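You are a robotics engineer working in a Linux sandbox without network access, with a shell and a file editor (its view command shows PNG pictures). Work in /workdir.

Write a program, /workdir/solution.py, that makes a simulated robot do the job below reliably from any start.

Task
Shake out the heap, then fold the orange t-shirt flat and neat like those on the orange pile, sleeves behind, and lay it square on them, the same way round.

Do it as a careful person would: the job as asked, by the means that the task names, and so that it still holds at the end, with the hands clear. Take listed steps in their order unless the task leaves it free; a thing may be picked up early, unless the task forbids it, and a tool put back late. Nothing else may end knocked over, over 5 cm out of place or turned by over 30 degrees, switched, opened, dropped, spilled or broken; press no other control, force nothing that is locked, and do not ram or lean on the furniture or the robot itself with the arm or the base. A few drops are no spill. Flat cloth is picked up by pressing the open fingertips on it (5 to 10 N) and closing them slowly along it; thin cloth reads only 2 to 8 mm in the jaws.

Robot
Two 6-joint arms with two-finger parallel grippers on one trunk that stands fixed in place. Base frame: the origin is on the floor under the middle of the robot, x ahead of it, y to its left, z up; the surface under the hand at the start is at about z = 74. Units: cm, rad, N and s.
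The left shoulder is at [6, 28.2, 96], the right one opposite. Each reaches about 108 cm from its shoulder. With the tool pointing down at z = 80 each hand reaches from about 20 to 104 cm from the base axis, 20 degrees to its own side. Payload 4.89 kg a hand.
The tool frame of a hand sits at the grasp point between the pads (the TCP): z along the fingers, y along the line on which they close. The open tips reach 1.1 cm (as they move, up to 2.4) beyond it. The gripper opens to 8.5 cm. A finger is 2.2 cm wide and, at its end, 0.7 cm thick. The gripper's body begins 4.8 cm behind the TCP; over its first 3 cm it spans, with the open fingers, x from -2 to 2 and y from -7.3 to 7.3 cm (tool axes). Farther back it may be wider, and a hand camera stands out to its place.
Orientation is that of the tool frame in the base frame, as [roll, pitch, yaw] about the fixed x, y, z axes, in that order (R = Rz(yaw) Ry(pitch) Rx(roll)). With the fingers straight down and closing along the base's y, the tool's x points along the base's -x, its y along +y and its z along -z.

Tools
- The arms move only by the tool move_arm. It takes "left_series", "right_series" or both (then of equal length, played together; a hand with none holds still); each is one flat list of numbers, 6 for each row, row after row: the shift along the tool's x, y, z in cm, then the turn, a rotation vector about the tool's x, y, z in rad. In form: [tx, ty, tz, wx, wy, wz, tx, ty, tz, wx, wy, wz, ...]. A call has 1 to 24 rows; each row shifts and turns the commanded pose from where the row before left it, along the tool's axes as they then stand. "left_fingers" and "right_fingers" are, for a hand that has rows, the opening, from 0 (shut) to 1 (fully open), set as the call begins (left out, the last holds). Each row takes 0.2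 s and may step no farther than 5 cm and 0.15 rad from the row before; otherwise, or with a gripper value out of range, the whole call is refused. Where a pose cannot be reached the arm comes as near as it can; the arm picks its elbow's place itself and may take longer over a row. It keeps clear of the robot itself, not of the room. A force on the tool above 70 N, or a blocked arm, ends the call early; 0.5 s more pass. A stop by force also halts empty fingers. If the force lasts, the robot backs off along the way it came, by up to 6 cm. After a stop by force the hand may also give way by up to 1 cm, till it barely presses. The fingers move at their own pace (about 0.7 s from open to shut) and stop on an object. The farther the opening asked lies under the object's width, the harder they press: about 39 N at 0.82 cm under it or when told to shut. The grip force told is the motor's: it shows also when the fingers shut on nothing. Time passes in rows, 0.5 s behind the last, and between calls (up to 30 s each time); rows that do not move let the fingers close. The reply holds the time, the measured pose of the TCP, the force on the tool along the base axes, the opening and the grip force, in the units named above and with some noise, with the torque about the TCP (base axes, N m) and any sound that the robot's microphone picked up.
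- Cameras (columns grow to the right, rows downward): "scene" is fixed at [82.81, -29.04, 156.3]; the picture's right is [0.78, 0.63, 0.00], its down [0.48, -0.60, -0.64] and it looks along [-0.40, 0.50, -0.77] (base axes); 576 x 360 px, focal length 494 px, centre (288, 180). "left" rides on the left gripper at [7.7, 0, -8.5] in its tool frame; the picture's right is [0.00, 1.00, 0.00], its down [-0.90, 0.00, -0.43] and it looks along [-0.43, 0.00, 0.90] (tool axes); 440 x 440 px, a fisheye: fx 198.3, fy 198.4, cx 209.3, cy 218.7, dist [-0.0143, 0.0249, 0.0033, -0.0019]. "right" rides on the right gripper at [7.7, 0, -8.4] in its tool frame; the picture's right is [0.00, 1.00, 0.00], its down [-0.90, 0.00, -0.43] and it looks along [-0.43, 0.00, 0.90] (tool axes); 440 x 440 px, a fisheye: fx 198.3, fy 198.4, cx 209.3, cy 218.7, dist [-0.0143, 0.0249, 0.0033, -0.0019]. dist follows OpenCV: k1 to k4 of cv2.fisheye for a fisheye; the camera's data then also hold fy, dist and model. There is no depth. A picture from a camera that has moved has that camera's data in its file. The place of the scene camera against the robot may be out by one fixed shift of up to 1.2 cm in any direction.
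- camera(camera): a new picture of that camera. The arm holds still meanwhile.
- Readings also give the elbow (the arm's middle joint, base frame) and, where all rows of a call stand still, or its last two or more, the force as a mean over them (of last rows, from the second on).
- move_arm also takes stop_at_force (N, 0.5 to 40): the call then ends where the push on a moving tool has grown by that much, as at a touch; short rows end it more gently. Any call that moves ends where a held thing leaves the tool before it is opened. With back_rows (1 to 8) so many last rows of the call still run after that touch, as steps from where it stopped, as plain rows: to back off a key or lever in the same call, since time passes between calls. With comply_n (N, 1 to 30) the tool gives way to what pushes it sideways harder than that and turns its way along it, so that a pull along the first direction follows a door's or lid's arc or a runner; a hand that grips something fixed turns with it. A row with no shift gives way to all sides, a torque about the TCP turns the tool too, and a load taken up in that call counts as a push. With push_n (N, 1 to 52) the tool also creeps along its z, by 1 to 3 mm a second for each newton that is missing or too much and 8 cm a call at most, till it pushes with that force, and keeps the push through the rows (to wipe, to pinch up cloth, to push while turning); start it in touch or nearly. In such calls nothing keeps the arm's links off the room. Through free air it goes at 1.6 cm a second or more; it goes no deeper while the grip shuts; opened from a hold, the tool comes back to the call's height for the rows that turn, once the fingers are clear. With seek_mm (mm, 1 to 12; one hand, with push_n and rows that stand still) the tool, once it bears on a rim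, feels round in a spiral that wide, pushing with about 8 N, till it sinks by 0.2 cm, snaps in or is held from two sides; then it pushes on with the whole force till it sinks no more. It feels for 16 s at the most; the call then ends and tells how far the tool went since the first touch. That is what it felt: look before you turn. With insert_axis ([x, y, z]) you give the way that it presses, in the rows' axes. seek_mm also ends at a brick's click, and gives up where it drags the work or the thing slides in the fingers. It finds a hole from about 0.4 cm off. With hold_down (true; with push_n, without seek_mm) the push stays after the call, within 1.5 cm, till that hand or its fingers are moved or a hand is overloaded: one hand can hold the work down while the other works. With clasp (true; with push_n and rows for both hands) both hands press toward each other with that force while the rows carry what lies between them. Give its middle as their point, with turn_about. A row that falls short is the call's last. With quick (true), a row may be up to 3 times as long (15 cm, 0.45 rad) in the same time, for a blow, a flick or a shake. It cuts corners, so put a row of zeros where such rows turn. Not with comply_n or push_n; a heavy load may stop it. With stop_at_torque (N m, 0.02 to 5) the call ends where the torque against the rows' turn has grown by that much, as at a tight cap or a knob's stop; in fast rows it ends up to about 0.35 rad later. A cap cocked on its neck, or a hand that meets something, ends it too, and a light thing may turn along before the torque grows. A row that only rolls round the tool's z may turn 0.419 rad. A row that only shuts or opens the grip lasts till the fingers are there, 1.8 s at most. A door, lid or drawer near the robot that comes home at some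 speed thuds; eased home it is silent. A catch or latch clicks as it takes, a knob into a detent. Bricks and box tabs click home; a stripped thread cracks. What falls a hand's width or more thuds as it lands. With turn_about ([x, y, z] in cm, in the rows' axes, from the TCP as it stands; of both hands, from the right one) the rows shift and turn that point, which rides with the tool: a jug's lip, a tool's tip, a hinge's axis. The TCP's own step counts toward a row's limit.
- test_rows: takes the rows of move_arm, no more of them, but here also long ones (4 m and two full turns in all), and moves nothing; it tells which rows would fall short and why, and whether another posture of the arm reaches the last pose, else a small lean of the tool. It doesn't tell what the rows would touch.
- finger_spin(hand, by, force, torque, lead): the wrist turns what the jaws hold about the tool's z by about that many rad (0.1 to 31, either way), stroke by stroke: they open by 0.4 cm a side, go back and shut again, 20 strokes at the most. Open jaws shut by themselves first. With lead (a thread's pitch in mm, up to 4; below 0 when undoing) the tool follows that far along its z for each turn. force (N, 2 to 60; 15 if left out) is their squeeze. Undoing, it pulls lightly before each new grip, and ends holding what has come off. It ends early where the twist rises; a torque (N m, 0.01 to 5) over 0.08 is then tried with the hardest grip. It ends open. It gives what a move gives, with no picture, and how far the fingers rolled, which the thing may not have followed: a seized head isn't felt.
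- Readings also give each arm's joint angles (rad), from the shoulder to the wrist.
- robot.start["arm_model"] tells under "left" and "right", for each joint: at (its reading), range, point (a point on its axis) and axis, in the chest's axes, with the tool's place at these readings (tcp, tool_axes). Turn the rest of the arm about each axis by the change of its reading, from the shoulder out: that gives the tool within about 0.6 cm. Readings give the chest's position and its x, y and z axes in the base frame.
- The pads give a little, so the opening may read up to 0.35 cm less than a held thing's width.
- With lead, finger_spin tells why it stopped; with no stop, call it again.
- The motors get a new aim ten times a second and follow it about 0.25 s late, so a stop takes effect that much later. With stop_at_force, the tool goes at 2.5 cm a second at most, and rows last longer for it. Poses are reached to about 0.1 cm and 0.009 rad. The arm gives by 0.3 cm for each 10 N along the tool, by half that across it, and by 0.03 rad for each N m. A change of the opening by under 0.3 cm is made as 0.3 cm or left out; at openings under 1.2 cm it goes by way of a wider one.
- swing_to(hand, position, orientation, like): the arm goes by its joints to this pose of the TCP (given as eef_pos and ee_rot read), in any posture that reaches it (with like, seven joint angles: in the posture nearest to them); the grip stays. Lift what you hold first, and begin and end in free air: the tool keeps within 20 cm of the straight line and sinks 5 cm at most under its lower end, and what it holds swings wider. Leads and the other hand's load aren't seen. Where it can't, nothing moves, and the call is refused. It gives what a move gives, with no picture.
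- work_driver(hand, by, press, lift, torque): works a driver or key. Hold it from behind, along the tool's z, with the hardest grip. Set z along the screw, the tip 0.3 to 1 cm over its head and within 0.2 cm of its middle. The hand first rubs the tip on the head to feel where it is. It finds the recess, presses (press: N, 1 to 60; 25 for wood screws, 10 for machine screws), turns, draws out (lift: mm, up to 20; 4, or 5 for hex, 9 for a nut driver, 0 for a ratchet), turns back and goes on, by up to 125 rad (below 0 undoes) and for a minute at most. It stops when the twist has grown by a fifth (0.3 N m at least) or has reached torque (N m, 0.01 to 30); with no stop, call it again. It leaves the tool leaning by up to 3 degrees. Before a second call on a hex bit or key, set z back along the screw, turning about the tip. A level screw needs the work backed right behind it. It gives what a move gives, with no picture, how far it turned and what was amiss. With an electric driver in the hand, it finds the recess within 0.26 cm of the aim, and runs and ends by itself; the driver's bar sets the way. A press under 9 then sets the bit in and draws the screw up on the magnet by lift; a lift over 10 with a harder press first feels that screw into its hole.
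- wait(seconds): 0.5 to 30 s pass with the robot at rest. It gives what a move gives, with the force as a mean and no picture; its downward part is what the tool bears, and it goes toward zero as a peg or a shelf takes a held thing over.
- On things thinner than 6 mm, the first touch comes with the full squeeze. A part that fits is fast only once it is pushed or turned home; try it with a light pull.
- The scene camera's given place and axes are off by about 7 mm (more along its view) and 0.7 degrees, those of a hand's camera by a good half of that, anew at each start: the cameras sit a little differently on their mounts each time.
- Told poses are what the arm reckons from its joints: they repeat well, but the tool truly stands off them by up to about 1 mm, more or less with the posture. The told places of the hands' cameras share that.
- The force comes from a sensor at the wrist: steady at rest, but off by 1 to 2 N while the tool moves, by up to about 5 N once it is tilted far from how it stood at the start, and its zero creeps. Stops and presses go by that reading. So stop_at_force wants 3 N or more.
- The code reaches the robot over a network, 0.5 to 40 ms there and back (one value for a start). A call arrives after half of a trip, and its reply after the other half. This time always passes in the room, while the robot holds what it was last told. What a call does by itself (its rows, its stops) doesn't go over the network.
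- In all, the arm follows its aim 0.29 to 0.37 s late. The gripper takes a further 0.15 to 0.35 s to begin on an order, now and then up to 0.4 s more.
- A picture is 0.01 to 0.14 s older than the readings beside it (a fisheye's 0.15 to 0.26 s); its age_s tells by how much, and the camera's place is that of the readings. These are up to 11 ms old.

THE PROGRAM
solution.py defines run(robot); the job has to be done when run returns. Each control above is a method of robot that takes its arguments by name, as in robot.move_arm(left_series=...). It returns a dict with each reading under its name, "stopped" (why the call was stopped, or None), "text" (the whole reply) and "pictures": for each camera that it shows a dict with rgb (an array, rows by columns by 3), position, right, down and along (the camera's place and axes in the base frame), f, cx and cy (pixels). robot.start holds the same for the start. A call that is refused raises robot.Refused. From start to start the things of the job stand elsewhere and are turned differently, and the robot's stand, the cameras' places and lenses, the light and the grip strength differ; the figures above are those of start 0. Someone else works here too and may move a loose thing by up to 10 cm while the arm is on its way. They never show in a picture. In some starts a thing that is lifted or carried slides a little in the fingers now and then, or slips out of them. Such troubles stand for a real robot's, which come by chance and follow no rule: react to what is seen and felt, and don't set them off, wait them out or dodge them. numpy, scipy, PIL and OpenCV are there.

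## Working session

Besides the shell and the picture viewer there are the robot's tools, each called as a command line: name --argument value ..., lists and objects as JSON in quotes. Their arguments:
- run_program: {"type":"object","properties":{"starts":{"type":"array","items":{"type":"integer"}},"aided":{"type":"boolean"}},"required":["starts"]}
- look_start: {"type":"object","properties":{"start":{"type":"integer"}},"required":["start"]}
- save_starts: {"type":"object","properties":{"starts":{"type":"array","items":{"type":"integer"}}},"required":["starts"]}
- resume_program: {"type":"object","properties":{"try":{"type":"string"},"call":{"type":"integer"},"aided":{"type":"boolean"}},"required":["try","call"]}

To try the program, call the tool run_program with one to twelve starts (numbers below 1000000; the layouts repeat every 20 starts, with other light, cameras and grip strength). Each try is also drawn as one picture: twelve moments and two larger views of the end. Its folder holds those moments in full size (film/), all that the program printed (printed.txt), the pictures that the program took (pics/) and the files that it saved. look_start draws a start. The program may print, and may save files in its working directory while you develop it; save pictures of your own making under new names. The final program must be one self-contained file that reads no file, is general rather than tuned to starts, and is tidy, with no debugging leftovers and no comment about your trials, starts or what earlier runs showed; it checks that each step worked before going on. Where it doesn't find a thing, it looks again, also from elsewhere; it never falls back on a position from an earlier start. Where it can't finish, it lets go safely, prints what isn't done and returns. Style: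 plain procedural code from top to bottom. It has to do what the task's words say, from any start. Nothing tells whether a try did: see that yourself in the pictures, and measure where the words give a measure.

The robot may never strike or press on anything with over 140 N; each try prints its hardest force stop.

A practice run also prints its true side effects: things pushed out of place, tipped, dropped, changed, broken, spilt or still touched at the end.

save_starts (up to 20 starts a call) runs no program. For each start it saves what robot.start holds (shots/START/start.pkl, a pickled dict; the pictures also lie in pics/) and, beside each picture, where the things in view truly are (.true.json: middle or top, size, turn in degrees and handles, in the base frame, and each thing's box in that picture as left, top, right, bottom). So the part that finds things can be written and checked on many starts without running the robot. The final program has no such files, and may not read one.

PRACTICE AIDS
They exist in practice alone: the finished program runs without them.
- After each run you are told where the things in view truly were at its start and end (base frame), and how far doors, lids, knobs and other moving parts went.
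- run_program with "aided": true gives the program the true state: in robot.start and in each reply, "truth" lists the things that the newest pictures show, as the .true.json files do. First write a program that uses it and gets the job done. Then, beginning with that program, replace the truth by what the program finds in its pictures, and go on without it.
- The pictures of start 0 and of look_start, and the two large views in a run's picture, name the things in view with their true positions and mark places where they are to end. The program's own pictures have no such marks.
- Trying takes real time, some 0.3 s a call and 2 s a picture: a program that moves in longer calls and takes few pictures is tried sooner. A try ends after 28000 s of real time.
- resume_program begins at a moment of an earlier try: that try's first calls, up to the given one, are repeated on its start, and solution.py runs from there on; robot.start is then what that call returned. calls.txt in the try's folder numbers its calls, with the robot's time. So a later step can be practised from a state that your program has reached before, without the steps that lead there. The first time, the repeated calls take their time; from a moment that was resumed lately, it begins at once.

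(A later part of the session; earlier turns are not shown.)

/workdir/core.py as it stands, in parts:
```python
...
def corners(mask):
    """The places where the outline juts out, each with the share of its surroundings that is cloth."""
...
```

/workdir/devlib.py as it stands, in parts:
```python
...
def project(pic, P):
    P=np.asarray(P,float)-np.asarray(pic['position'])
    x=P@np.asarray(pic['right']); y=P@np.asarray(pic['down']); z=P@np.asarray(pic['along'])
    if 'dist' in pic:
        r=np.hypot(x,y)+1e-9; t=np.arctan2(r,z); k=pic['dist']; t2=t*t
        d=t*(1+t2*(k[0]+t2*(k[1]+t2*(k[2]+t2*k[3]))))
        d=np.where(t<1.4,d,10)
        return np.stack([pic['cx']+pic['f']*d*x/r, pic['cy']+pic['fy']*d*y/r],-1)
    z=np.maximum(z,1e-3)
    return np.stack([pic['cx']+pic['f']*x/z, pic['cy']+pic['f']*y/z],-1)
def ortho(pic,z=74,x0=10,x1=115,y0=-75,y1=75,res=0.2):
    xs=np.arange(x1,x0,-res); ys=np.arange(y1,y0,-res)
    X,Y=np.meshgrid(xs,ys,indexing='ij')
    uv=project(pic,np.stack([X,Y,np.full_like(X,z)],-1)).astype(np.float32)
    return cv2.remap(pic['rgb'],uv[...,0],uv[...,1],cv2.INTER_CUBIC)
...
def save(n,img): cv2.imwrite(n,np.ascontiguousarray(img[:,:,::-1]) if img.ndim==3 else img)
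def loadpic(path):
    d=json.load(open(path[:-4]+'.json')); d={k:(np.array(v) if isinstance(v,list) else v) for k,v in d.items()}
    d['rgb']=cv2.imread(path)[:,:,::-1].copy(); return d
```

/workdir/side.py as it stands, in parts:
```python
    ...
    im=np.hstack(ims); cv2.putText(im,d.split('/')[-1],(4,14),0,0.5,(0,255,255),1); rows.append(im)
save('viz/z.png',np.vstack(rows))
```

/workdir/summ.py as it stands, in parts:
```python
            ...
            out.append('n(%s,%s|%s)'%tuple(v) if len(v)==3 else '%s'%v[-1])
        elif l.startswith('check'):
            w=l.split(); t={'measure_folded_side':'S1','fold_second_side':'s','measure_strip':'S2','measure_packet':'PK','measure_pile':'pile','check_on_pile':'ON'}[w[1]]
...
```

```bash
cd /workdir && sed -i "s/l.startswith('check'):/l.startswith('check '):/" summ.py && python3 summ.py runs/024_start{0,1,2,3,4,5,7,9,10,12,13,16}
```

```text
024_start0 :False,:(0.8,0),RELEASE:((14 PITCH:48 REST:3.0 c H+ H+ 0.10 n(0.67,-0.15|0.16) 0.15 n(1.29,8.50|0.19) S1  s 23.83 [30.37 31.46] S2 [43.75 18.50] 0.22 PK 21.05 9.60 ON 8.20 [1.25 -0.25] [-11.37 -10.62] [11.88 9.38] The shirt lies folded on the pile.
024_start1 :True,:(0.2,1.2),RELEASE:((1 PITCH:60 REST:3.0 c H+ H+ 0.19 n(1.18,0.14|0.18) 0.10 n(1.19,8.76|0.20) S1  s 23.66 [30.95 32.11] S2 [43.77 18.40] 0.11 PK 21.51 8.93 ON 7.60 [0.09 0.05] [-11.91 -10.64] [11.08 9.32] The shirt lies folded on the pile.
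024_start2 :True,:(0.2,1.2),RELEASE:((1 PITCH:48 REST:4.5 c H+ H+ 0.29 n(0.64,-0.57|0.18) 0.12 n(1.20,9.55|0.24) S1  s 24.45 [30.32 29.89] S2 [43.84 19.82] 0.19 PK 21.57 9.58 ON!! 6.80 [2.96 0.22] <<the shirt does not lie square on the pile.>>
     NOTE (fetch, outer) (stopped in row 3 (left hand): the force on the tool changed by as much as was asked; the commanded pose now lies on the row's line, as far along as the tool got) draw_in fetch c H- c H+ <<the right hand holds no cloth.>>
     draw_in Not done: the shirt is not shaken out, folded or laid on the pile.
024_start3 :False,:(0.8,0),RELEASE:((14 PITCH:60 REST:4.5 c H- H+ 0.17 n(-2.95,-2.26|0.36) H+ 0.16 n(-3.19,-0.35|0.18) c H- H+ 0.22 n(-1.89,-0.76|0.30) 0.12 n(-1.51,8.67|0.40) S1!!  <<the first side is not folded straight.>>
     c c H+ H+ 0.15 n(-1.42,-1.53|0.37) 0.17 n(0.35,9.64|0.35) S1  s 21.69 [31.52 30.55] S2 [43.25 20.25] 0.19 PK 21.45 10.10 ON!! 8.80 [0.89 2.04] <<the shirt does not lie square on the pile.>>
     Not done: the shirt is not laid square on the pile.
024_start4 :True,:(0.2,1.2),RELEASE:((1 PITCH:48 REST:3.0 c H- H+ 0.13 n(-2.62,-1.27|0.23) H+ 0.16 n(-3.04,-1.10|0.22) c H- H+ NOTE (pinch, outer) (right hand out of reach, approached as far as the arm can: row 1 (row 1: the arm would meet the other arm; short by 2.6 cm and 0.0 rad)) << (out of reach).>>
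     NOTE (free_hands, run) (right hand out of reach, approached as far as the arm can: row 1 (row 1: the arm would meet the other arm; short by 1.1 cm and 0.0 rad)) draw_in c H+ (move_pair, stretch) (stopped in row 1 (left hand): the held thing left the tool; the commanded pose is now the measured one)] << (row 1 (left hand): the held thing left the tool>>
     draw_in Not done: the shirt is not shaken out, folded or laid on the pile.
024_start5 :True,:(0.2,1.2),RELEASE:((1 PITCH:60 REST:3.0 c H- c H- H- H- c H+ H+ 0.26 n(0.25,-0.99|0.20) 0.06 n(0.66,8.48|0.18) S1  s 23.33 [31.17 30.89] S2 [43.33 18.54] 0.12 PK 21.56 8.89 ON 6.80 [0.75 0.60] [-11.70 -10.42] [11.74 9.39] The shirt lies folded on the pile.
024_start7 :False,:(0.8,0),RELEASE:((14 PITCH:48 REST:4.5 c (move_pair, stretch) (stopped in row 1 (right hand): the held thing left the tool; the commanded pose is now the measured one)] << (row 1 (right hand): the held thing left the tool>>
     draw_in c c H+ H+ 0.19 n(-1.11,-1.10|0.33) 0.78 n(-0.42,9.66|0.34) S1!!  <<the first side is not folded straight.>>
     H- H- H- c c c c c H- c <<the shirt would not lie flat in time.>>
     Not done: the shirt is not shaken out, folded or laid on the pile.
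024_start9 :True,:(0.2,1.2),RELEASE:((1 PITCH:60 REST:4.5 c H+ (move_pair, stretch) (stopped in row 1 (right hand): the held thing left the tool; the commanded pose is now the measured one)] << (row 1 (right hand): the held thing left the tool>>
     c H- H+ 0.17 n(-3.30,0.86|0.21) c H+ H+ 0.19 n(-0.70,-1.96|0.23) 0.08 n(-0.03,8.67|0.20) S1  s!! 22.36 [32.13 26.83] <<the second side does not lie spread out.>>
     Not done: the shirt is not folded or laid on the pile.
024_start10 :True,:(0.2,1.2),RELEASE:((1 PITCH:48 REST:3.0 c (move_pair, stretch) (stopped in row 1 (right hand): the held thing left the tool; the commanded pose is now the measured one)] << (row 1 (right hand): the held thing left the tool>>
     draw_in c H- c H- H+ c c H+ H+ 0.37 n(0.46,-0.55|0.25) 0.16 n(1.38,9.01|0.31) S1  s 23.87 [33.06 31.68] S2 [44.70 19.41] 0.15 PK 20.86 9.50 ON 8.20 [0.29 1.30] [-11.36 -9.45] [12.02 10.64] The shirt lies folded on the pile.
024_start12 :False,:(0.8,0),RELEASE:((14 PITCH:60 REST:3.0 c H+ H+ 0.12 n(-0.35,-0.19|0.13) 0.14 n(0.78,8.66|0.18) S1  s 23.30 [31.02 30.21] S2 [43.74 19.89] 0.18 PK 21.32 9.67 ON!! 7.80 [3.08 1.82] <<the shirt does not lie square on the pile.>>
     NOTE (fetch, outer) (stopped in row 3 (left hand): the force on the tool changed by as much as was asked; the commanded pose now lies on the row's line, as far along as the tool got) draw_in fetch c H- <<the right hand holds no cloth.>>
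     draw_in Not done: the shirt is not shaken out, folded or laid on the pile.
024_start13 :True,:(0.2,1.2),RELEASE:((1 PITCH:48 REST:4.5 c (move_pair, stretch) (stopped in row 1 (right hand): the held thing left the tool; the commanded pose is now the measured one)] << (row 1 (right hand): the held thing left the tool>>
     c c H- H+ 0.27 n(-7.13,3.81|0.71) H+ 0.12 n(-5.11,-0.32|0.40) c H- H+ 0.18 n(-4.50,-1.34|0.20) H+ 0.13 n(-4.16,-1.72|0.17) c H- H+ 0.15 n(-3.88,0.52|0.43) H+ 0.14 n(-2.56,-0.36|0.18) c (move_pair, stretch) (stopped in row 1 (right hand): the held thing left the tool; the commanded pose is now the measured one)] << (row 1 (right hand): the held thing left the tool>>
     draw_in Not done: the shirt is not shaken out, folded or laid on the pile.
024_start16 :True,:(0.2,1.2),RELEASE:((1 PITCH:60 REST:4.5 c H+ H+ 0.34 n(0.67,-1.82|0.21) 0.16 n(1.25,9.79|0.21) S1  s 23.77 [31.13 30.32] S2 [44.25 20.25] 0.24 PK 21.01 9.89 ON!! 7.40 [10.26 1.37] <<the shirt does not lie square on the pile.>>
     NOTE (fetch, outer) (stopped in row 3 (left hand): the force on the tool changed by as much as was asked; the commanded pose now lies on the row's line, as far along as the tool got) draw_in fetch c c H- H- H- c c c H+ <<the shirt would not lie flat in time.>>
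     Not done: the shirt is not shaken out, folded or laid on the pile.
```

```bash
cd /workdir && cat > res.py <<'E'
"""Per landing: top views after side 1, side 2, half fold, and on the pile. usage: res.py runs/021_*"""
import sys, glob, re, cv2, numpy as np
from devlib import *
rows=[]; H=250
for d in sys.argv[1:]:
    L=[loadpic(f) for f in sorted(glob.glob(d+'/pics/*_left.png'))[1:]]
    kind=[('P' if abs(p['position'][2]-110.7)<1.2 and p['along'][0]>0.55 else 'K' if abs(p['position'][2]-114.3)<1 else '.') for p in L]
    for m in re.finditer('KPPPP',''.join(kind)):
        i=m.start(); ims=[]
        for p,z,b in zip(L[i-2:i+1],(75,75.5,76.5),((35,77,25),(34,62,25),(34,64,15))):
            yc=p['position'][1]-13; im=ortho(p,z,b[0],b[1],yc-b[2],yc+b[2],0.12)
            ims.append(cv2.resize(im,(im.shape[1]*H//im.shape[0],H),interpolation=cv2.INTER_AREA))
        x,y=L[i+3]['position'][0]+17,L[i+3]['position'][1]+7
        for p in L[i+3:i+5]: ims.append(cv2.resize(ortho(p,81,x-17,x+15,y-16,y+16,0.1),(H,H),interpolation=cv2.INTER_AREA))
        im=np.hstack(ims); cv2.putText(im,d.split('/')[-1],(4,14),0,0.5,(0,255,255),1); rows.append(im)
W=min(r.shape[1] for r in rows)
save('viz/r.png',np.vstack([r[:,:W] for r in rows]))
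E
cat > res0.py <<'E'
"""top view of every look over the work place (left camera), small"""
import sys, glob, cv2, numpy as np
from devlib import *
rows=[]; N=10
for d in sys.argv[1:]:
    ims=[]
    for f in sorted(glob.glob(d+'/pics/*_left.png'))[2:]:
        p=loadpic(f)
        if p['along'][2]>-0.85: continue
        yc=p['position'][1]-13
        im=cv2.resize(ortho(p,74.8,26,91,yc-32,yc+33,0.18),(190,190),interpolation=cv2.INTER_AREA)
        im=(255*(im/255.)**0.8).astype(np.uint8)
        cv2.putText(im,(d.split('_')[-1]+' ' if not ims else '')+f.split('/')[-1][:3],(4,12),0,0.45,(0,255,255),1); ims.append(im)
    while len(ims)%N: ims.append(np.zeros_like(ims[0]))
    rows+=[np.hstack(ims[i:i+N]) for i in range(0,len(ims),N)]
save('viz/q.png',np.vstack(rows))
E
python3 res.py runs/024_start{0,1,2,3,5,10,12,16}; python3 res0.py runs/024_start{2,3,4,5,7,9}
```

```text
(no output)
```

View /workdir/viz/r.png

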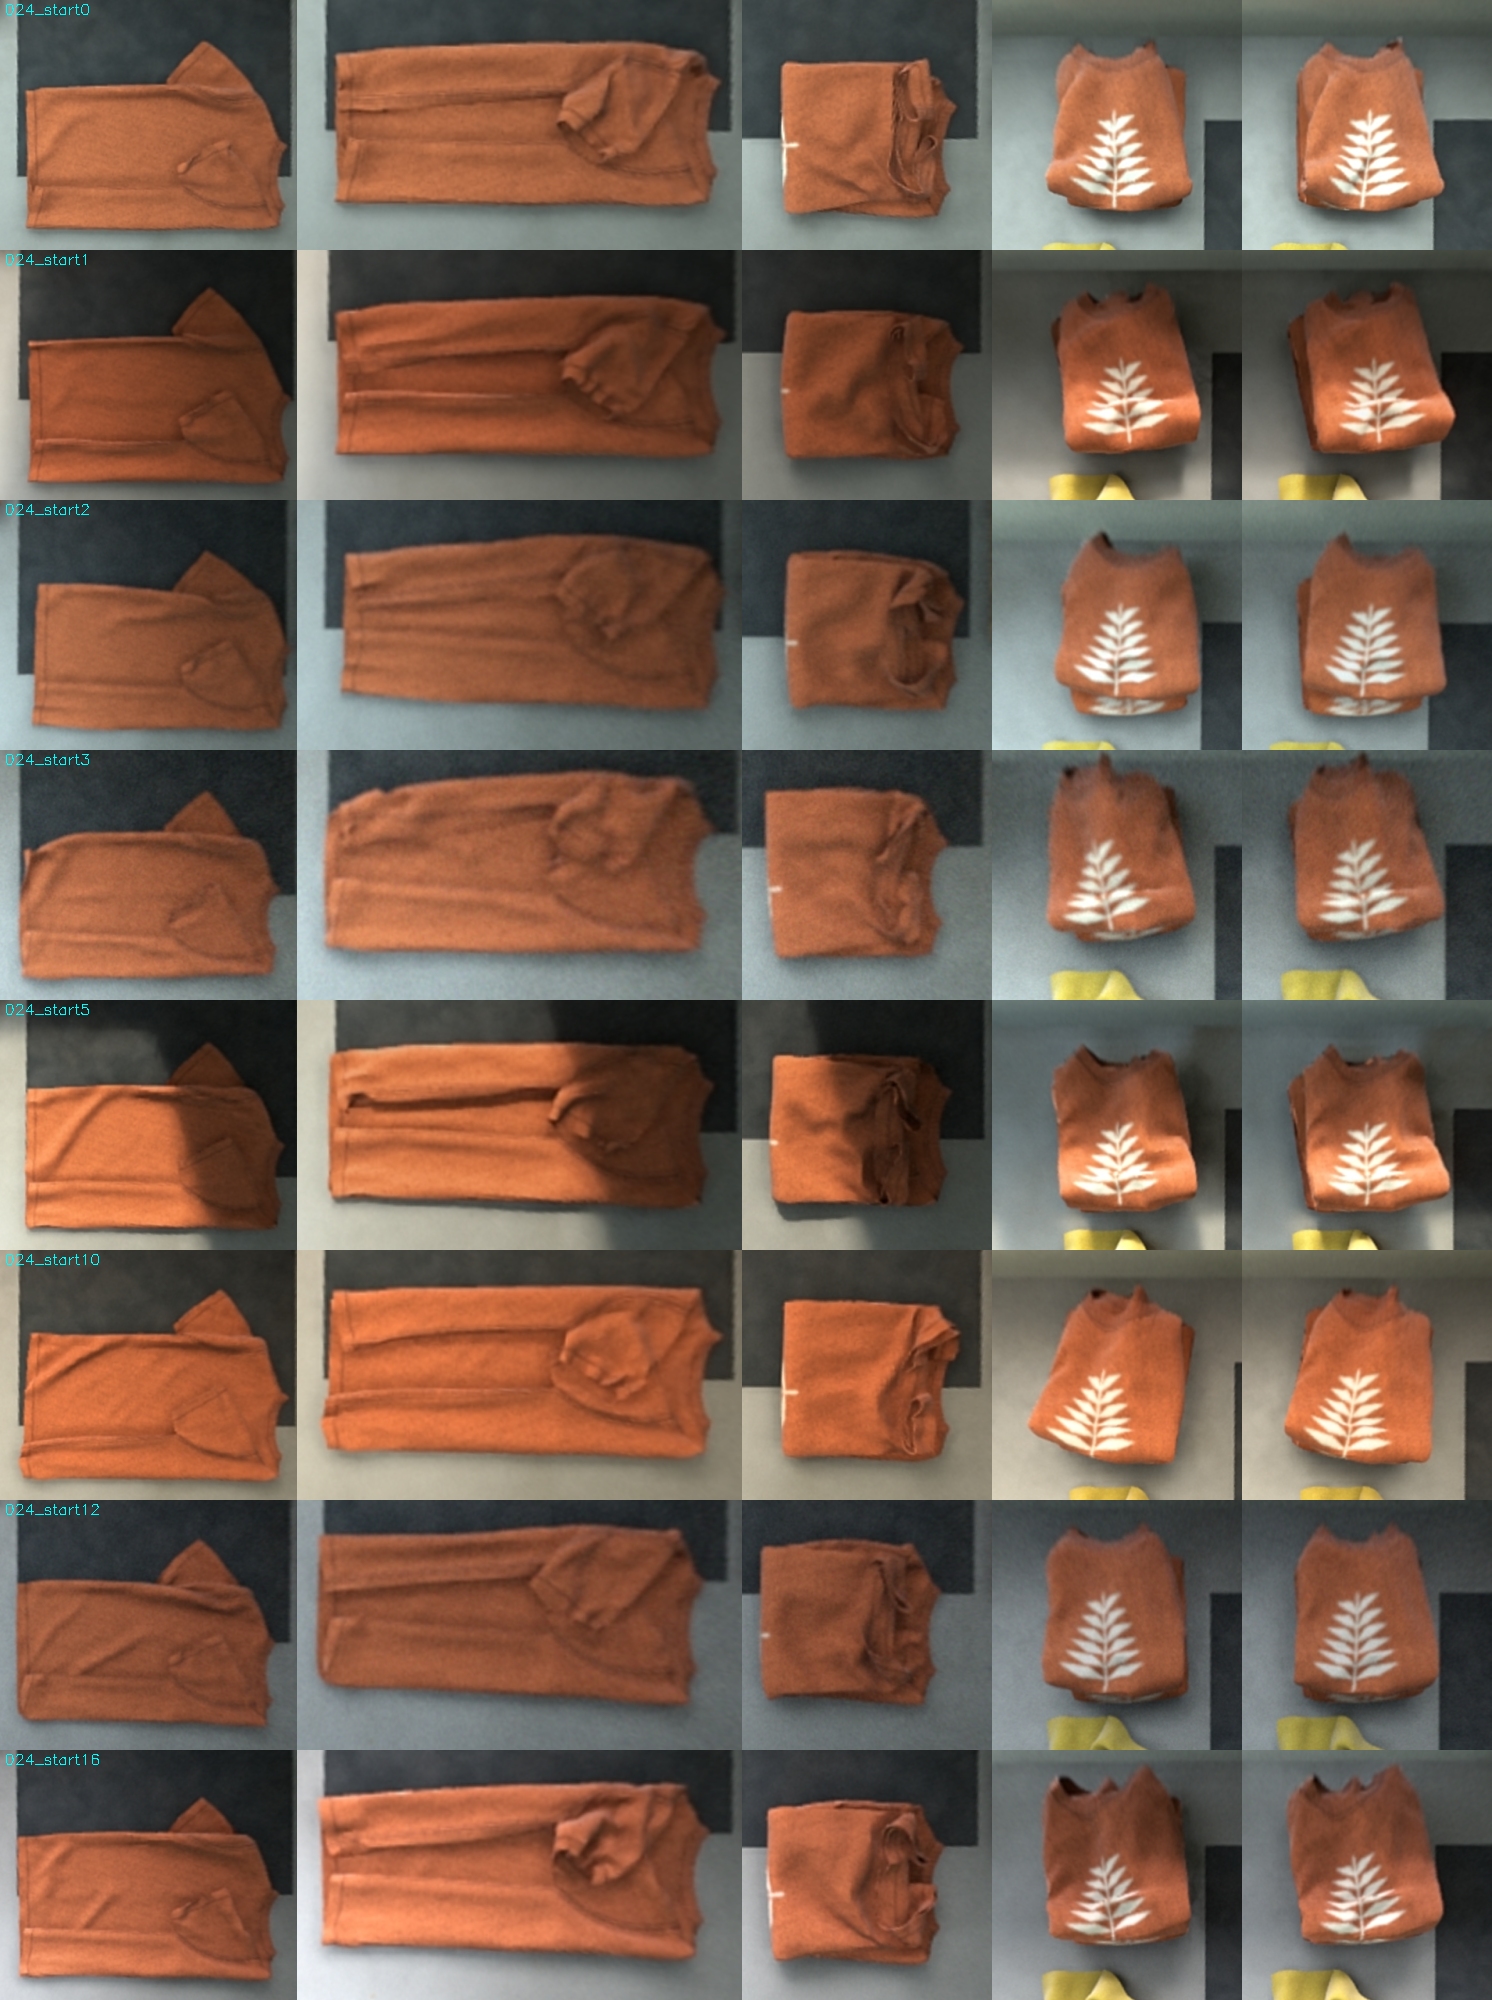

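View /workdir/viz/q.png

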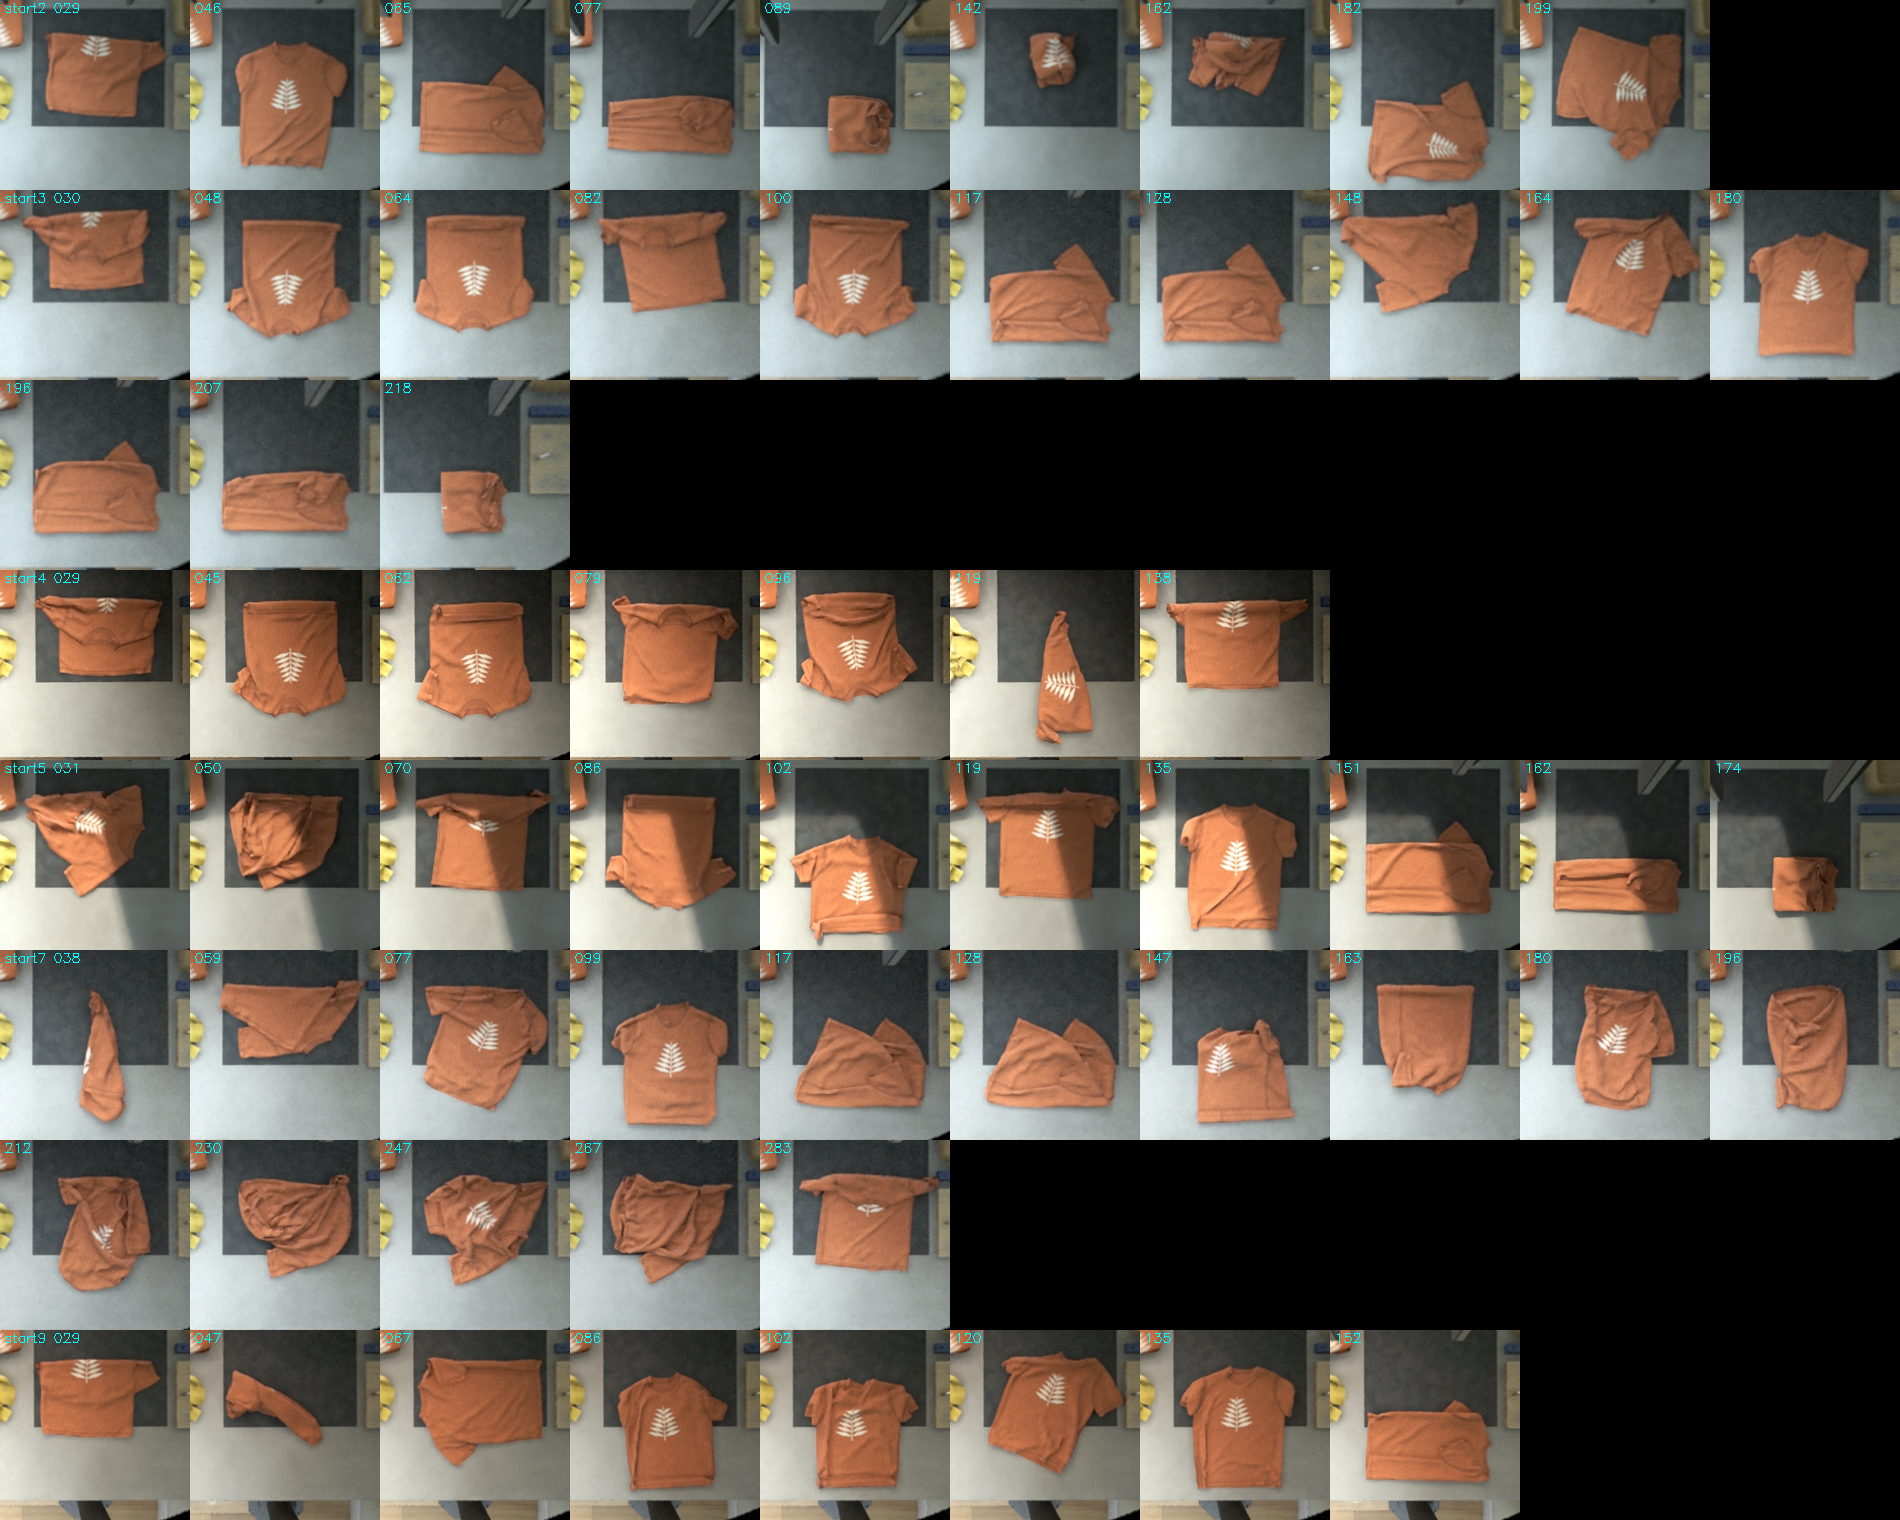

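```bash
cd /workdir && python3 - <<'E'
from devlib import *
import cv2
ims=[]
for f in ('024_start4/pics/045','024_start4/pics/062','024_start3/pics/048','024_start3/pics/064','024_start5/pics/086','024_start3/pics/100'):
    p=loadpic('runs/'+f+'_left.png'); yc=p['position'][1]-13
    im=ortho(p,74.8,62,84,yc-21,yc+21,0.07); im=(255*(im/255.)**0.8).astype(np.uint8); cv2.putText(im,f,(4,14),0,0.5,(0,255,255),1); ims.append(im[:314,:600])
save('viz/z.png',np.vstack([np.hstack(ims[:3]),np.hstack(ims[3:])]))
E
grep -A1 "pinch t\|shake t\|shirt_in t" runs/024_start4/log.txt | grep -v "^--\|stretch\|find_hem" | sed -n 8,24p | cut -c1-190; ls runs/024_start4/film
```

```text
       [[55.7, -13.3, 74.7], [56.0, 17.2, 74.7], [77.8, 24.9, 75.1], [72.0, -14.6, 74.6]] neck [65.1, 3.7, 74.8] open 0.58 top 77.30
  pinch t=43.5 call 28 l [56.94, 14.28, 76.87] F[0.1, -1.2, 5.3] gap 0.52 r [56.95, -11.62, 76.83] F[0.3, 2.0, 5.3] gap 0.48
  hang_up t=46.6 call 29 l [50.97, 18.08, 126.1] F[-0.4, -1.4, -0.6] gap 0.44 r [51.01, -10.11, 126.13] F[0.8, 0.0, 0.1] gap 0.44
  shake t=50.0 call 31 l [50.91, 18.7, 126.16] F[-0.7, -3.2, -0.3] gap 0.44 r [51.04, -10.76, 126.13] F[1.0, 2.0, 0.3] gap 0.44
       [[49.8, -9.6, 124.2], [50.1, 17.5, 123.0], [48.5, 20.5, 90.7], [56.0, -14.4, 92.4]] neck [51.0, 3.8, 85.6] open 0.12 top 126.00
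  shirt_in t=60.8 call 38 l [65.47, 16.98, 115.79] F[-0.1, -0.1, -0.1] gap 8.48 r [65.56, -9.05, 115.75] F[0.7, 0.3, 0.7] gap 8.52
       [[75.3, -10.8, 75.3], [75.7, 18.0, 74.8], [49.3, 22.0, 76.1], [53.0, -14.8, 74.3]] neck [42.1, 3.9, 74.4] open 0.80 top 77.40
  pinch t=67.1 call 41 l [77.81, 15.9, 77.05] F[-0.3, -8.3, 5.6] gap 0.56 r [77.73, -10.51, 77.01] F[1.1, 6.3, 6.2] gap 0.44
  hang_up t=70.2 call 42 l [51.29, 18.15, 126.11] F[-0.7, -3.7, -0.4] gap 0.52 r [51.19, -10.33, 126.04] F[0.8, 3.5, 0.6] gap 0.40
  shake t=73.7 call 44 l [51.22, 18.3, 126.16] F[-0.5, -5.0, -0.3] gap 0.52 r [51.17, -10.49, 126.05] F[0.0, 3.6, 0.4] gap 0.40
       [[48.8, -10.6, 126.2], [49.5, 18.2, 125.3], [42.7, 21.8, 96.0], [50.1, -12.6, 96.4]] neck [47.2, 5.6, 89.3] open 0.20 top 126.70
  shirt_in t=84.1 call 51 l [65.68, 16.87, 115.76] F[-0.5, -0.4, -1.1] gap 8.52 r [65.69, -9.01, 115.71] F[0.5, 0.7, 0.6] gap 8.52
       [[74.2, -9.9, 76.4], [75.3, 18.2, 77.2], [46.3, 21.1, 75.2], [51.3, -11.7, 74.1]] neck [41.5, 4.9, 74.3] open 0.80 top 78.10
  pinch t=89.7 call 54 l [47.52, 23.41, 76.78] F[-0.7, -0.2, 5.3] gap 0.36 r [46.99, -12.43, 76.72] F[1.0, 0.1, 5.7] gap 0.28
  hang_up t=92.8 call 55 l [50.91, 21.74, 126.41] F[-1.0, -0.5, -0.9] gap 0.36 r [51.02, -13.82, 126.45] F[1.2, -1.1, 0.0] gap 0.28
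  shake t=97.2 call 58 l [50.92, 24.6, 126.33] F[-1.2, -2.3, -0.6] gap 0.36 r [51.05, -16.66, 126.36] F[0.5, 1.4, -0.7] gap 0.28
       [[52.4, -10.4, 89.5], [49.0, 18.6, 91.3], [50.3, 21.7, 126.9], [47.5, -13.8, 120.2]] neck [46.8, 2.6, 125.6] open 0.16 top 128.50
00_0s.png
01_19s.png
02_33s.png
03_56s.png
04_79s.png
05_90s.png
06_111s.png
07_125s.png
08_148s.png
09_173s.png
10_194s.png
11_225s.png
```

View /workdir/viz/z.png

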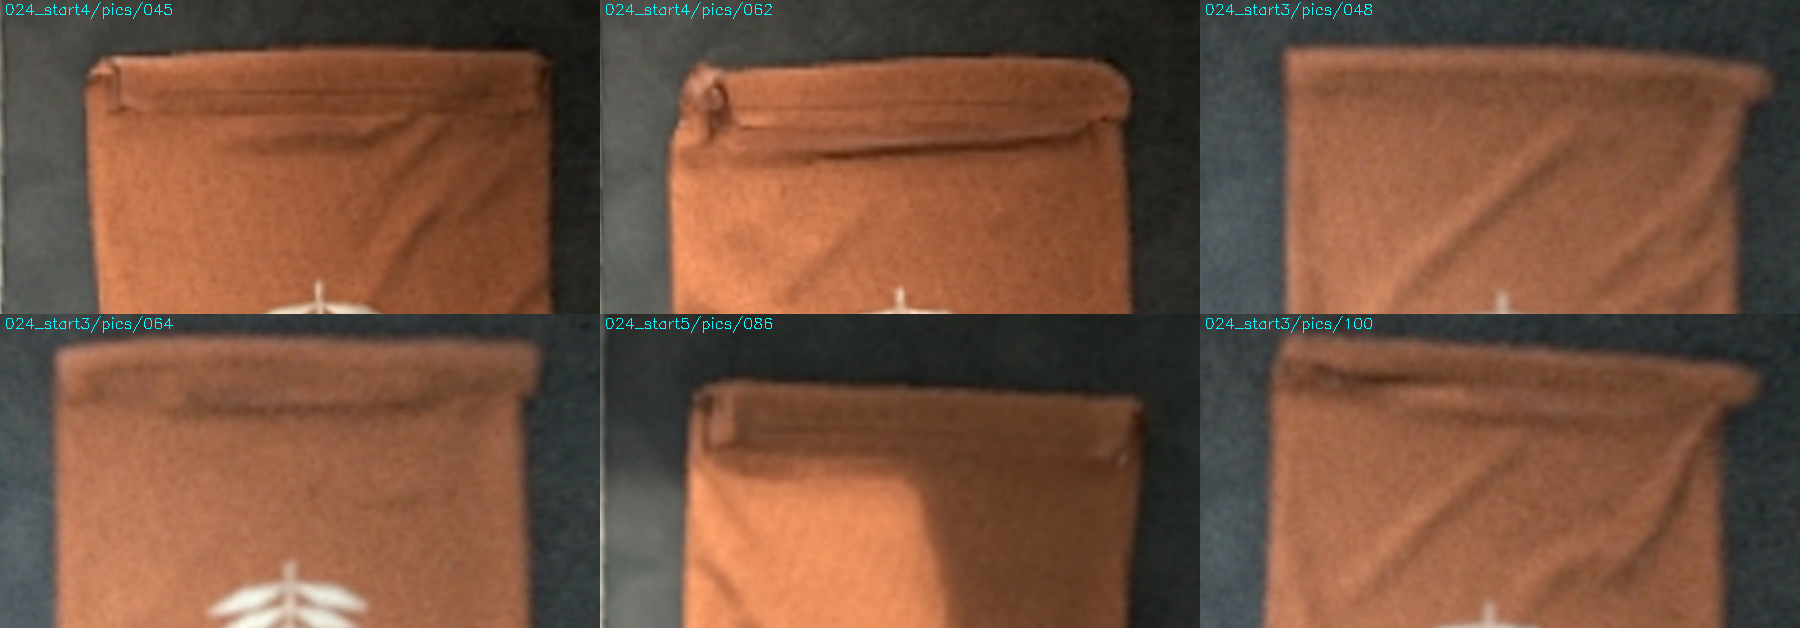

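```bash
cd /workdir
echo 7; grep "pinch t\|hang_up t\|shake t\|^stretch" runs/024_start7/log.txt | sed -n 15,22p | cut -c1-150; echo 2; grep -B3 -A1 "holds no" runs/024_start2/log.txt | cut -c1-200;  echo 12; grep -B3 "holds no" runs/024_start12/log.txt | cut -c1-200; echo 4;  grep -B6 -A1 "NOTE (pinch" runs/024_start4/log.txt | cut -c1-200; for s in 0 1 2 3 5 10 12 16; do echo == $s; grep -A1 "measure_packet t\|take_packet t\|lay_on_pile t" runs/024_start$s/log.txt | grep -v "^--" | cut -c1-150 | sed 's/ r \[.*gap [0-9.]*$//' | tail -4; grep "^measure_pile" runs/024_start$s/log.txt; done
```

```text
7
  pinch t=144.9 call 83 l [33.48, 15.61, 76.74] F[-0.1, -0.1, 6.1] gap 0.72 r [69.01, 15.64, 76.93] F[-0.9, -0.3, 6.4] gap 0.44
  hang_up t=148.8 call 84 l [60.19, 26.61, 116.3] F[0.7, -2.6, -1.4] gap 0.32 r [60.16, -10.61, 116.47] F[-1.2, 0.2, -1.2] gap 0.44
stretch -> 19.28
  shake t=154.2 call 88 l [60.15, 28.64, 116.2] F[0.0, -4.0, -2.1] gap 0.32 r [60.13, -12.63, 116.42] F[-1.8, 1.9, -2.3] gap 0.44
  pinch t=186.1 call 110 l [40.3, 26.72, 76.73] F[-0.3, 0.1, 6.8] gap 0.44 r [66.52, 16.24, 76.93] F[0.1, 1.1, 6.3] gap 0.68
  hang_up t=189.6 call 111 l [61.82, 22.76, 126.39] F[0.3, -1.9, -1.6] gap 0.36 r [61.9, -6.82, 126.52] F[-1.1, 0.2, -1.2] gap 0.40
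stretch -> 16.20
  shake t=194.9 call 115 l [61.73, 25.28, 126.38] F[1.0, -3.8, -2.3] gap 0.36 r [61.91, -9.36, 126.49] F[-1.8, 2.1, -1.8] gap 0.36
2
       [[81.6, 21.2, 74.4], [52.8, 28.5, 75.4], [36.2, 3.3, 75.0], [78.7, -14.1, 74.7]] neck [54.1, -11.7, 74.4] open 0.91 top 77.00
find_hem -> ([82.00 20.50], [52.25 28.50], [-0.26 -0.97])
face_up -> True
Setback: the right hand holds no cloth.
  draw_in t=322.5 call 181 l [72.8, 7.03, 93.32] F[-0.9, 0.1, 0.1] gap 4.21 r [50.16, -35.08, 113.92] F[-0.2, -0.1, 1.0] gap 4.16
12
       [[55.6, 16.3, 74.4], [79.2, 33.4, 75.4], [63.7, 5.2, 76.3], [79.5, -0.7, 76.2]] neck [76.3, -2.8, 76.4] open 0.47 top 79.70
find_hem -> ([79.25 33.50], [86.25 -0.75], [-0.98 -0.20])
face_up -> False
Setback: the right hand holds no cloth.
4
       [[51.2, -8.8, 123.2], [50.2, 16.1, 123.1], [52.6, 17.9, 91.9], [48.6, -14.0, 95.6]] neck [54.9, 1.7, 88.1] open 0.16 top 126.10
shirt_in -> ({}, mask1162)
  shirt_in t=135.4 call 78 l [65.61, 17.2, 115.72] F[-0.4, 0.1, -0.6] gap 8.48 r [65.6, -8.96, 115.75] F[0.3, 0.0, 0.7] gap 8.48
       [[78.7, -5.3, 74.9], [77.0, 19.6, 74.9], [51.5, 21.9, 76.2], [55.5, -12.2, 76.7]] neck [47.9, 3.6, 74.2] open 0.74 top 77.40
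find_hem -> ([52.25 23.50], [80.00 23.50], [-0.00 -1.00])
face_up -> True
NOTE (pinch, outer) (right hand out of reach, approached as far as the arm can: row 1 (row 1: the arm would meet the other arm; short by 2.6 cm and 0.0 rad))
  note t=148.5 call 83 l [54.01, 22.04, 77.06] F[0.6, 0.2, 6.2] gap 0.44 r [77.56, 21.78, 77.09] F[-0.1, 0.2, 3.1] gap 5.32
== 0
  take_packet t=147.4 call 84 l [47.84, -5.86, 104.02] F[-0.3, 0.1, -0.8] gap 0.70
       [[47.1, -8.7, 86.0], [50.3, -6.5, 86.1], [44.7, -7.0, 98.2], [52.1, -6.1, 93.3]] neck [47.3, -5.4, 84.0] open 0.11 top 105.50
  lay_on_pile t=160.8 call 89 l [67.31, 42.38, 92.19] F[0.5, -1.2, -0.9] gap 4.22
       [[93.3, 43.9, 79.2], [93.4, 39.6, 80.2], [82.0, 45.5, 79.0], [87.0, 38.4, 80.3]] neck [94.1, 43.2, 78.6] open 0.23 top 83.80
measure_pile -> ([85.37 42.37], [1.00 -0.00 0.00 1.00], [21.50 18.00], [83.75 42.50])
== 1
  take_packet t=142.2 call 83 l [48.63, -15.02, 104.12] F[-0.1, 0.0, -1.1] gap 0.68
       [[47.0, -18.1, 87.4], [50.1, -16.5, 87.4], [45.6, -15.4, 96.2], [54.0, -14.7, 93.2]] neck [49.1, -14.3, 84.0] open 0.10 top 105.50
  lay_on_pile t=156.0 call 88 l [70.79, 29.71, 92.16] F[2.1, 0.0, -0.2] gap 4.20
       [[94.4, 34.6, 79.7], [95.6, 32.6, 80.1], [86.5, 36.1, 79.5], [91.5, 27.9, 80.3]] neck [99.1, 33.8, 79.6] open 0.25 top 82.80
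measure_pile -> ([88.46 33.19], [0.98 0.20 -0.20 0.98], [21.53 18.39], [86.94 33.04])
== 2
  take_packet t=145.5 call 83 l [48.23, -6.36, 104.28] F[-0.6, 1.0, -0.1] gap 0.39
       [[49.4, -7.3, 85.4], [50.9, -7.2, 86.5], [48.2, -6.9, 97.0], [53.2, -7.1, 92.7]] neck [49.8, -3.9, 82.9] open 0.11 top 105.10
  lay_on_pile t=160.7 call 88 l [67.65, 40.94, 91.31] F[-0.2, 1.3, -0.4] gap 4.24
       [[94.9, 43.1, 78.9], [93.7, 37.6, 79.5], [84.7, 41.7, 79.8], [88.6, 35.5, 80.1]] neck [97.4, 40.2, 77.4] open 0.26 top 82.40
measure_pile -> ([85.63 41.37], [1.00 0.02 -0.02 1.00], [21.30 18.26], [84.00 41.26])
== 3
  take_packet t=338.2 call 195 l [49.55, 1.49, 103.98] F[0.7, -0.2, -0.7] gap 0.64
       [[50.0, 1.0, 85.0], [53.4, -1.5, 86.6], [49.2, 1.0, 95.1], [53.3, 0.0, 93.2]] neck [49.7, 4.4, 84.8] open 0.11 top 104.70
  lay_on_pile t=351.8 call 200 l [71.8, 46.67, 93.15] F[-0.1, 1.9, 1.1] gap 4.21
       [[99.1, 50.4, 81.1], [97.6, 48.2, 79.3], [89.0, 49.9, 81.3], [91.8, 46.6, 80.0]] neck [99.7, 50.5, 82.7] open 0.25 top 83.70
measure_pile -> ([89.64 49.54], [0.99 0.16 -0.16 0.99], [21.41 18.39], [88.22 49.40])
== 5
  take_packet t=288.4 call 154 l [48.89, -13.17, 104.09] F[0.0, 0.4, -1.2] gap 0.68
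       [[48.3, -15.4, 86.2], [52.1, -14.5, 87.4], [46.8, -14.6, 95.6], [54.8, -14.0, 92.4]] neck [50.1, -11.5, 84.3] open 0.09 top 105.60
  lay_on_pile t=302.2 call 159 l [65.45, 32.79, 92.05] F[-0.2, -0.8, 0.0] gap 4.22
       [[91.2, 36.9, 79.0], [90.5, 31.9, 80.8], [82.9, 37.5, 79.0], [86.4, 29.5, 80.3]] neck [93.2, 34.8, 78.4] open 0.25 top 82.70
measure_pile -> ([83.20 35.63], [0.99 0.15 -0.15 0.99], [21.37 18.31], [81.74 35.61])
== 10
  take_packet t=308.4 call 177 l [48.84, -5.76, 104.25] F[-0.6, 0.2, -0.7] gap 0.68
       [[47.3, -6.7, 84.9], [52.0, -7.0, 85.9], [46.3, -6.8, 95.4], [54.0, -6.0, 94.2]] neck [48.5, -3.1, 85.1] open 0.10 top 105.70
  lay_on_pile t=324.1 call 182 l [66.36, 49.21, 92.84] F[0.0, 0.4, 0.9] gap 4.16
       [[93.8, 47.1, 79.9], [91.5, 42.9, 79.5], [84.4, 48.9, 79.1], [83.9, 41.5, 80.0]] neck [93.9, 44.9, 81.0] open 0.24 top 82.80
measure_pile -> ([84.24 46.82], [0.99 -0.13 0.13 0.99], [21.65 18.28], [82.74 47.11])
== 12
  take_packet t=134.3 call 82 l [49.23, 1.85, 104.09] F[0.2, 0.3, -0.5] gap 0.48
       [[48.9, -0.4, 86.1], [51.5, -0.8, 86.9], [48.1, 1.7, 96.0], [54.0, 0.7, 92.1]] neck [50.4, 4.5, 83.0] open 0.10 top 105.30
  lay_on_pile t=147.5 call 87 l [69.6, 47.76, 92.58] F[-0.5, -1.0, -0.4] gap 4.23
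       [[95.3, 49.3, 79.5], [94.2, 46.9, 79.6], [86.4, 49.7, 80.4], [90.1, 44.4, 80.1]] neck [98.3, 47.9, 79.0] open 0.25 top 83.00
measure_pile -> ([87.87 48.51], [1.00 0.05 -0.05 1.00], [21.60 18.23], [86.24 48.36])
== 16
  take_packet t=147.3 call 83 l [47.99, 1.36, 104.16] F[-0.9, -0.3, -1.3] gap 0.48
       [[47.9, -1.7, 85.4], [51.4, -1.3, 86.0], [48.2, 0.1, 96.9], [52.3, 1.9, 91.3]] neck [46.3, 2.6, 84.4] open 0.10 top 105.50
  lay_on_pile t=160.8 call 88 l [71.06, 45.99, 92.76] F[1.6, -0.5, -3.0] gap 4.19
       [[97.4, 49.0, 80.3], [96.7, 45.7, 79.1], [87.7, 48.1, 79.5], [93.2, 44.0, 80.9]] neck [99.4, 49.7, 79.6] open 0.26 top 82.20
measure_pile -> ([89.06 47.60], [1.00 0.09 -0.09 1.00], [21.44 18.27], [87.51 47.68])
```

```bash
cd /workdir && python3 res0.py runs/024_start{10,12,13,16}
```

```text
(no output)
```

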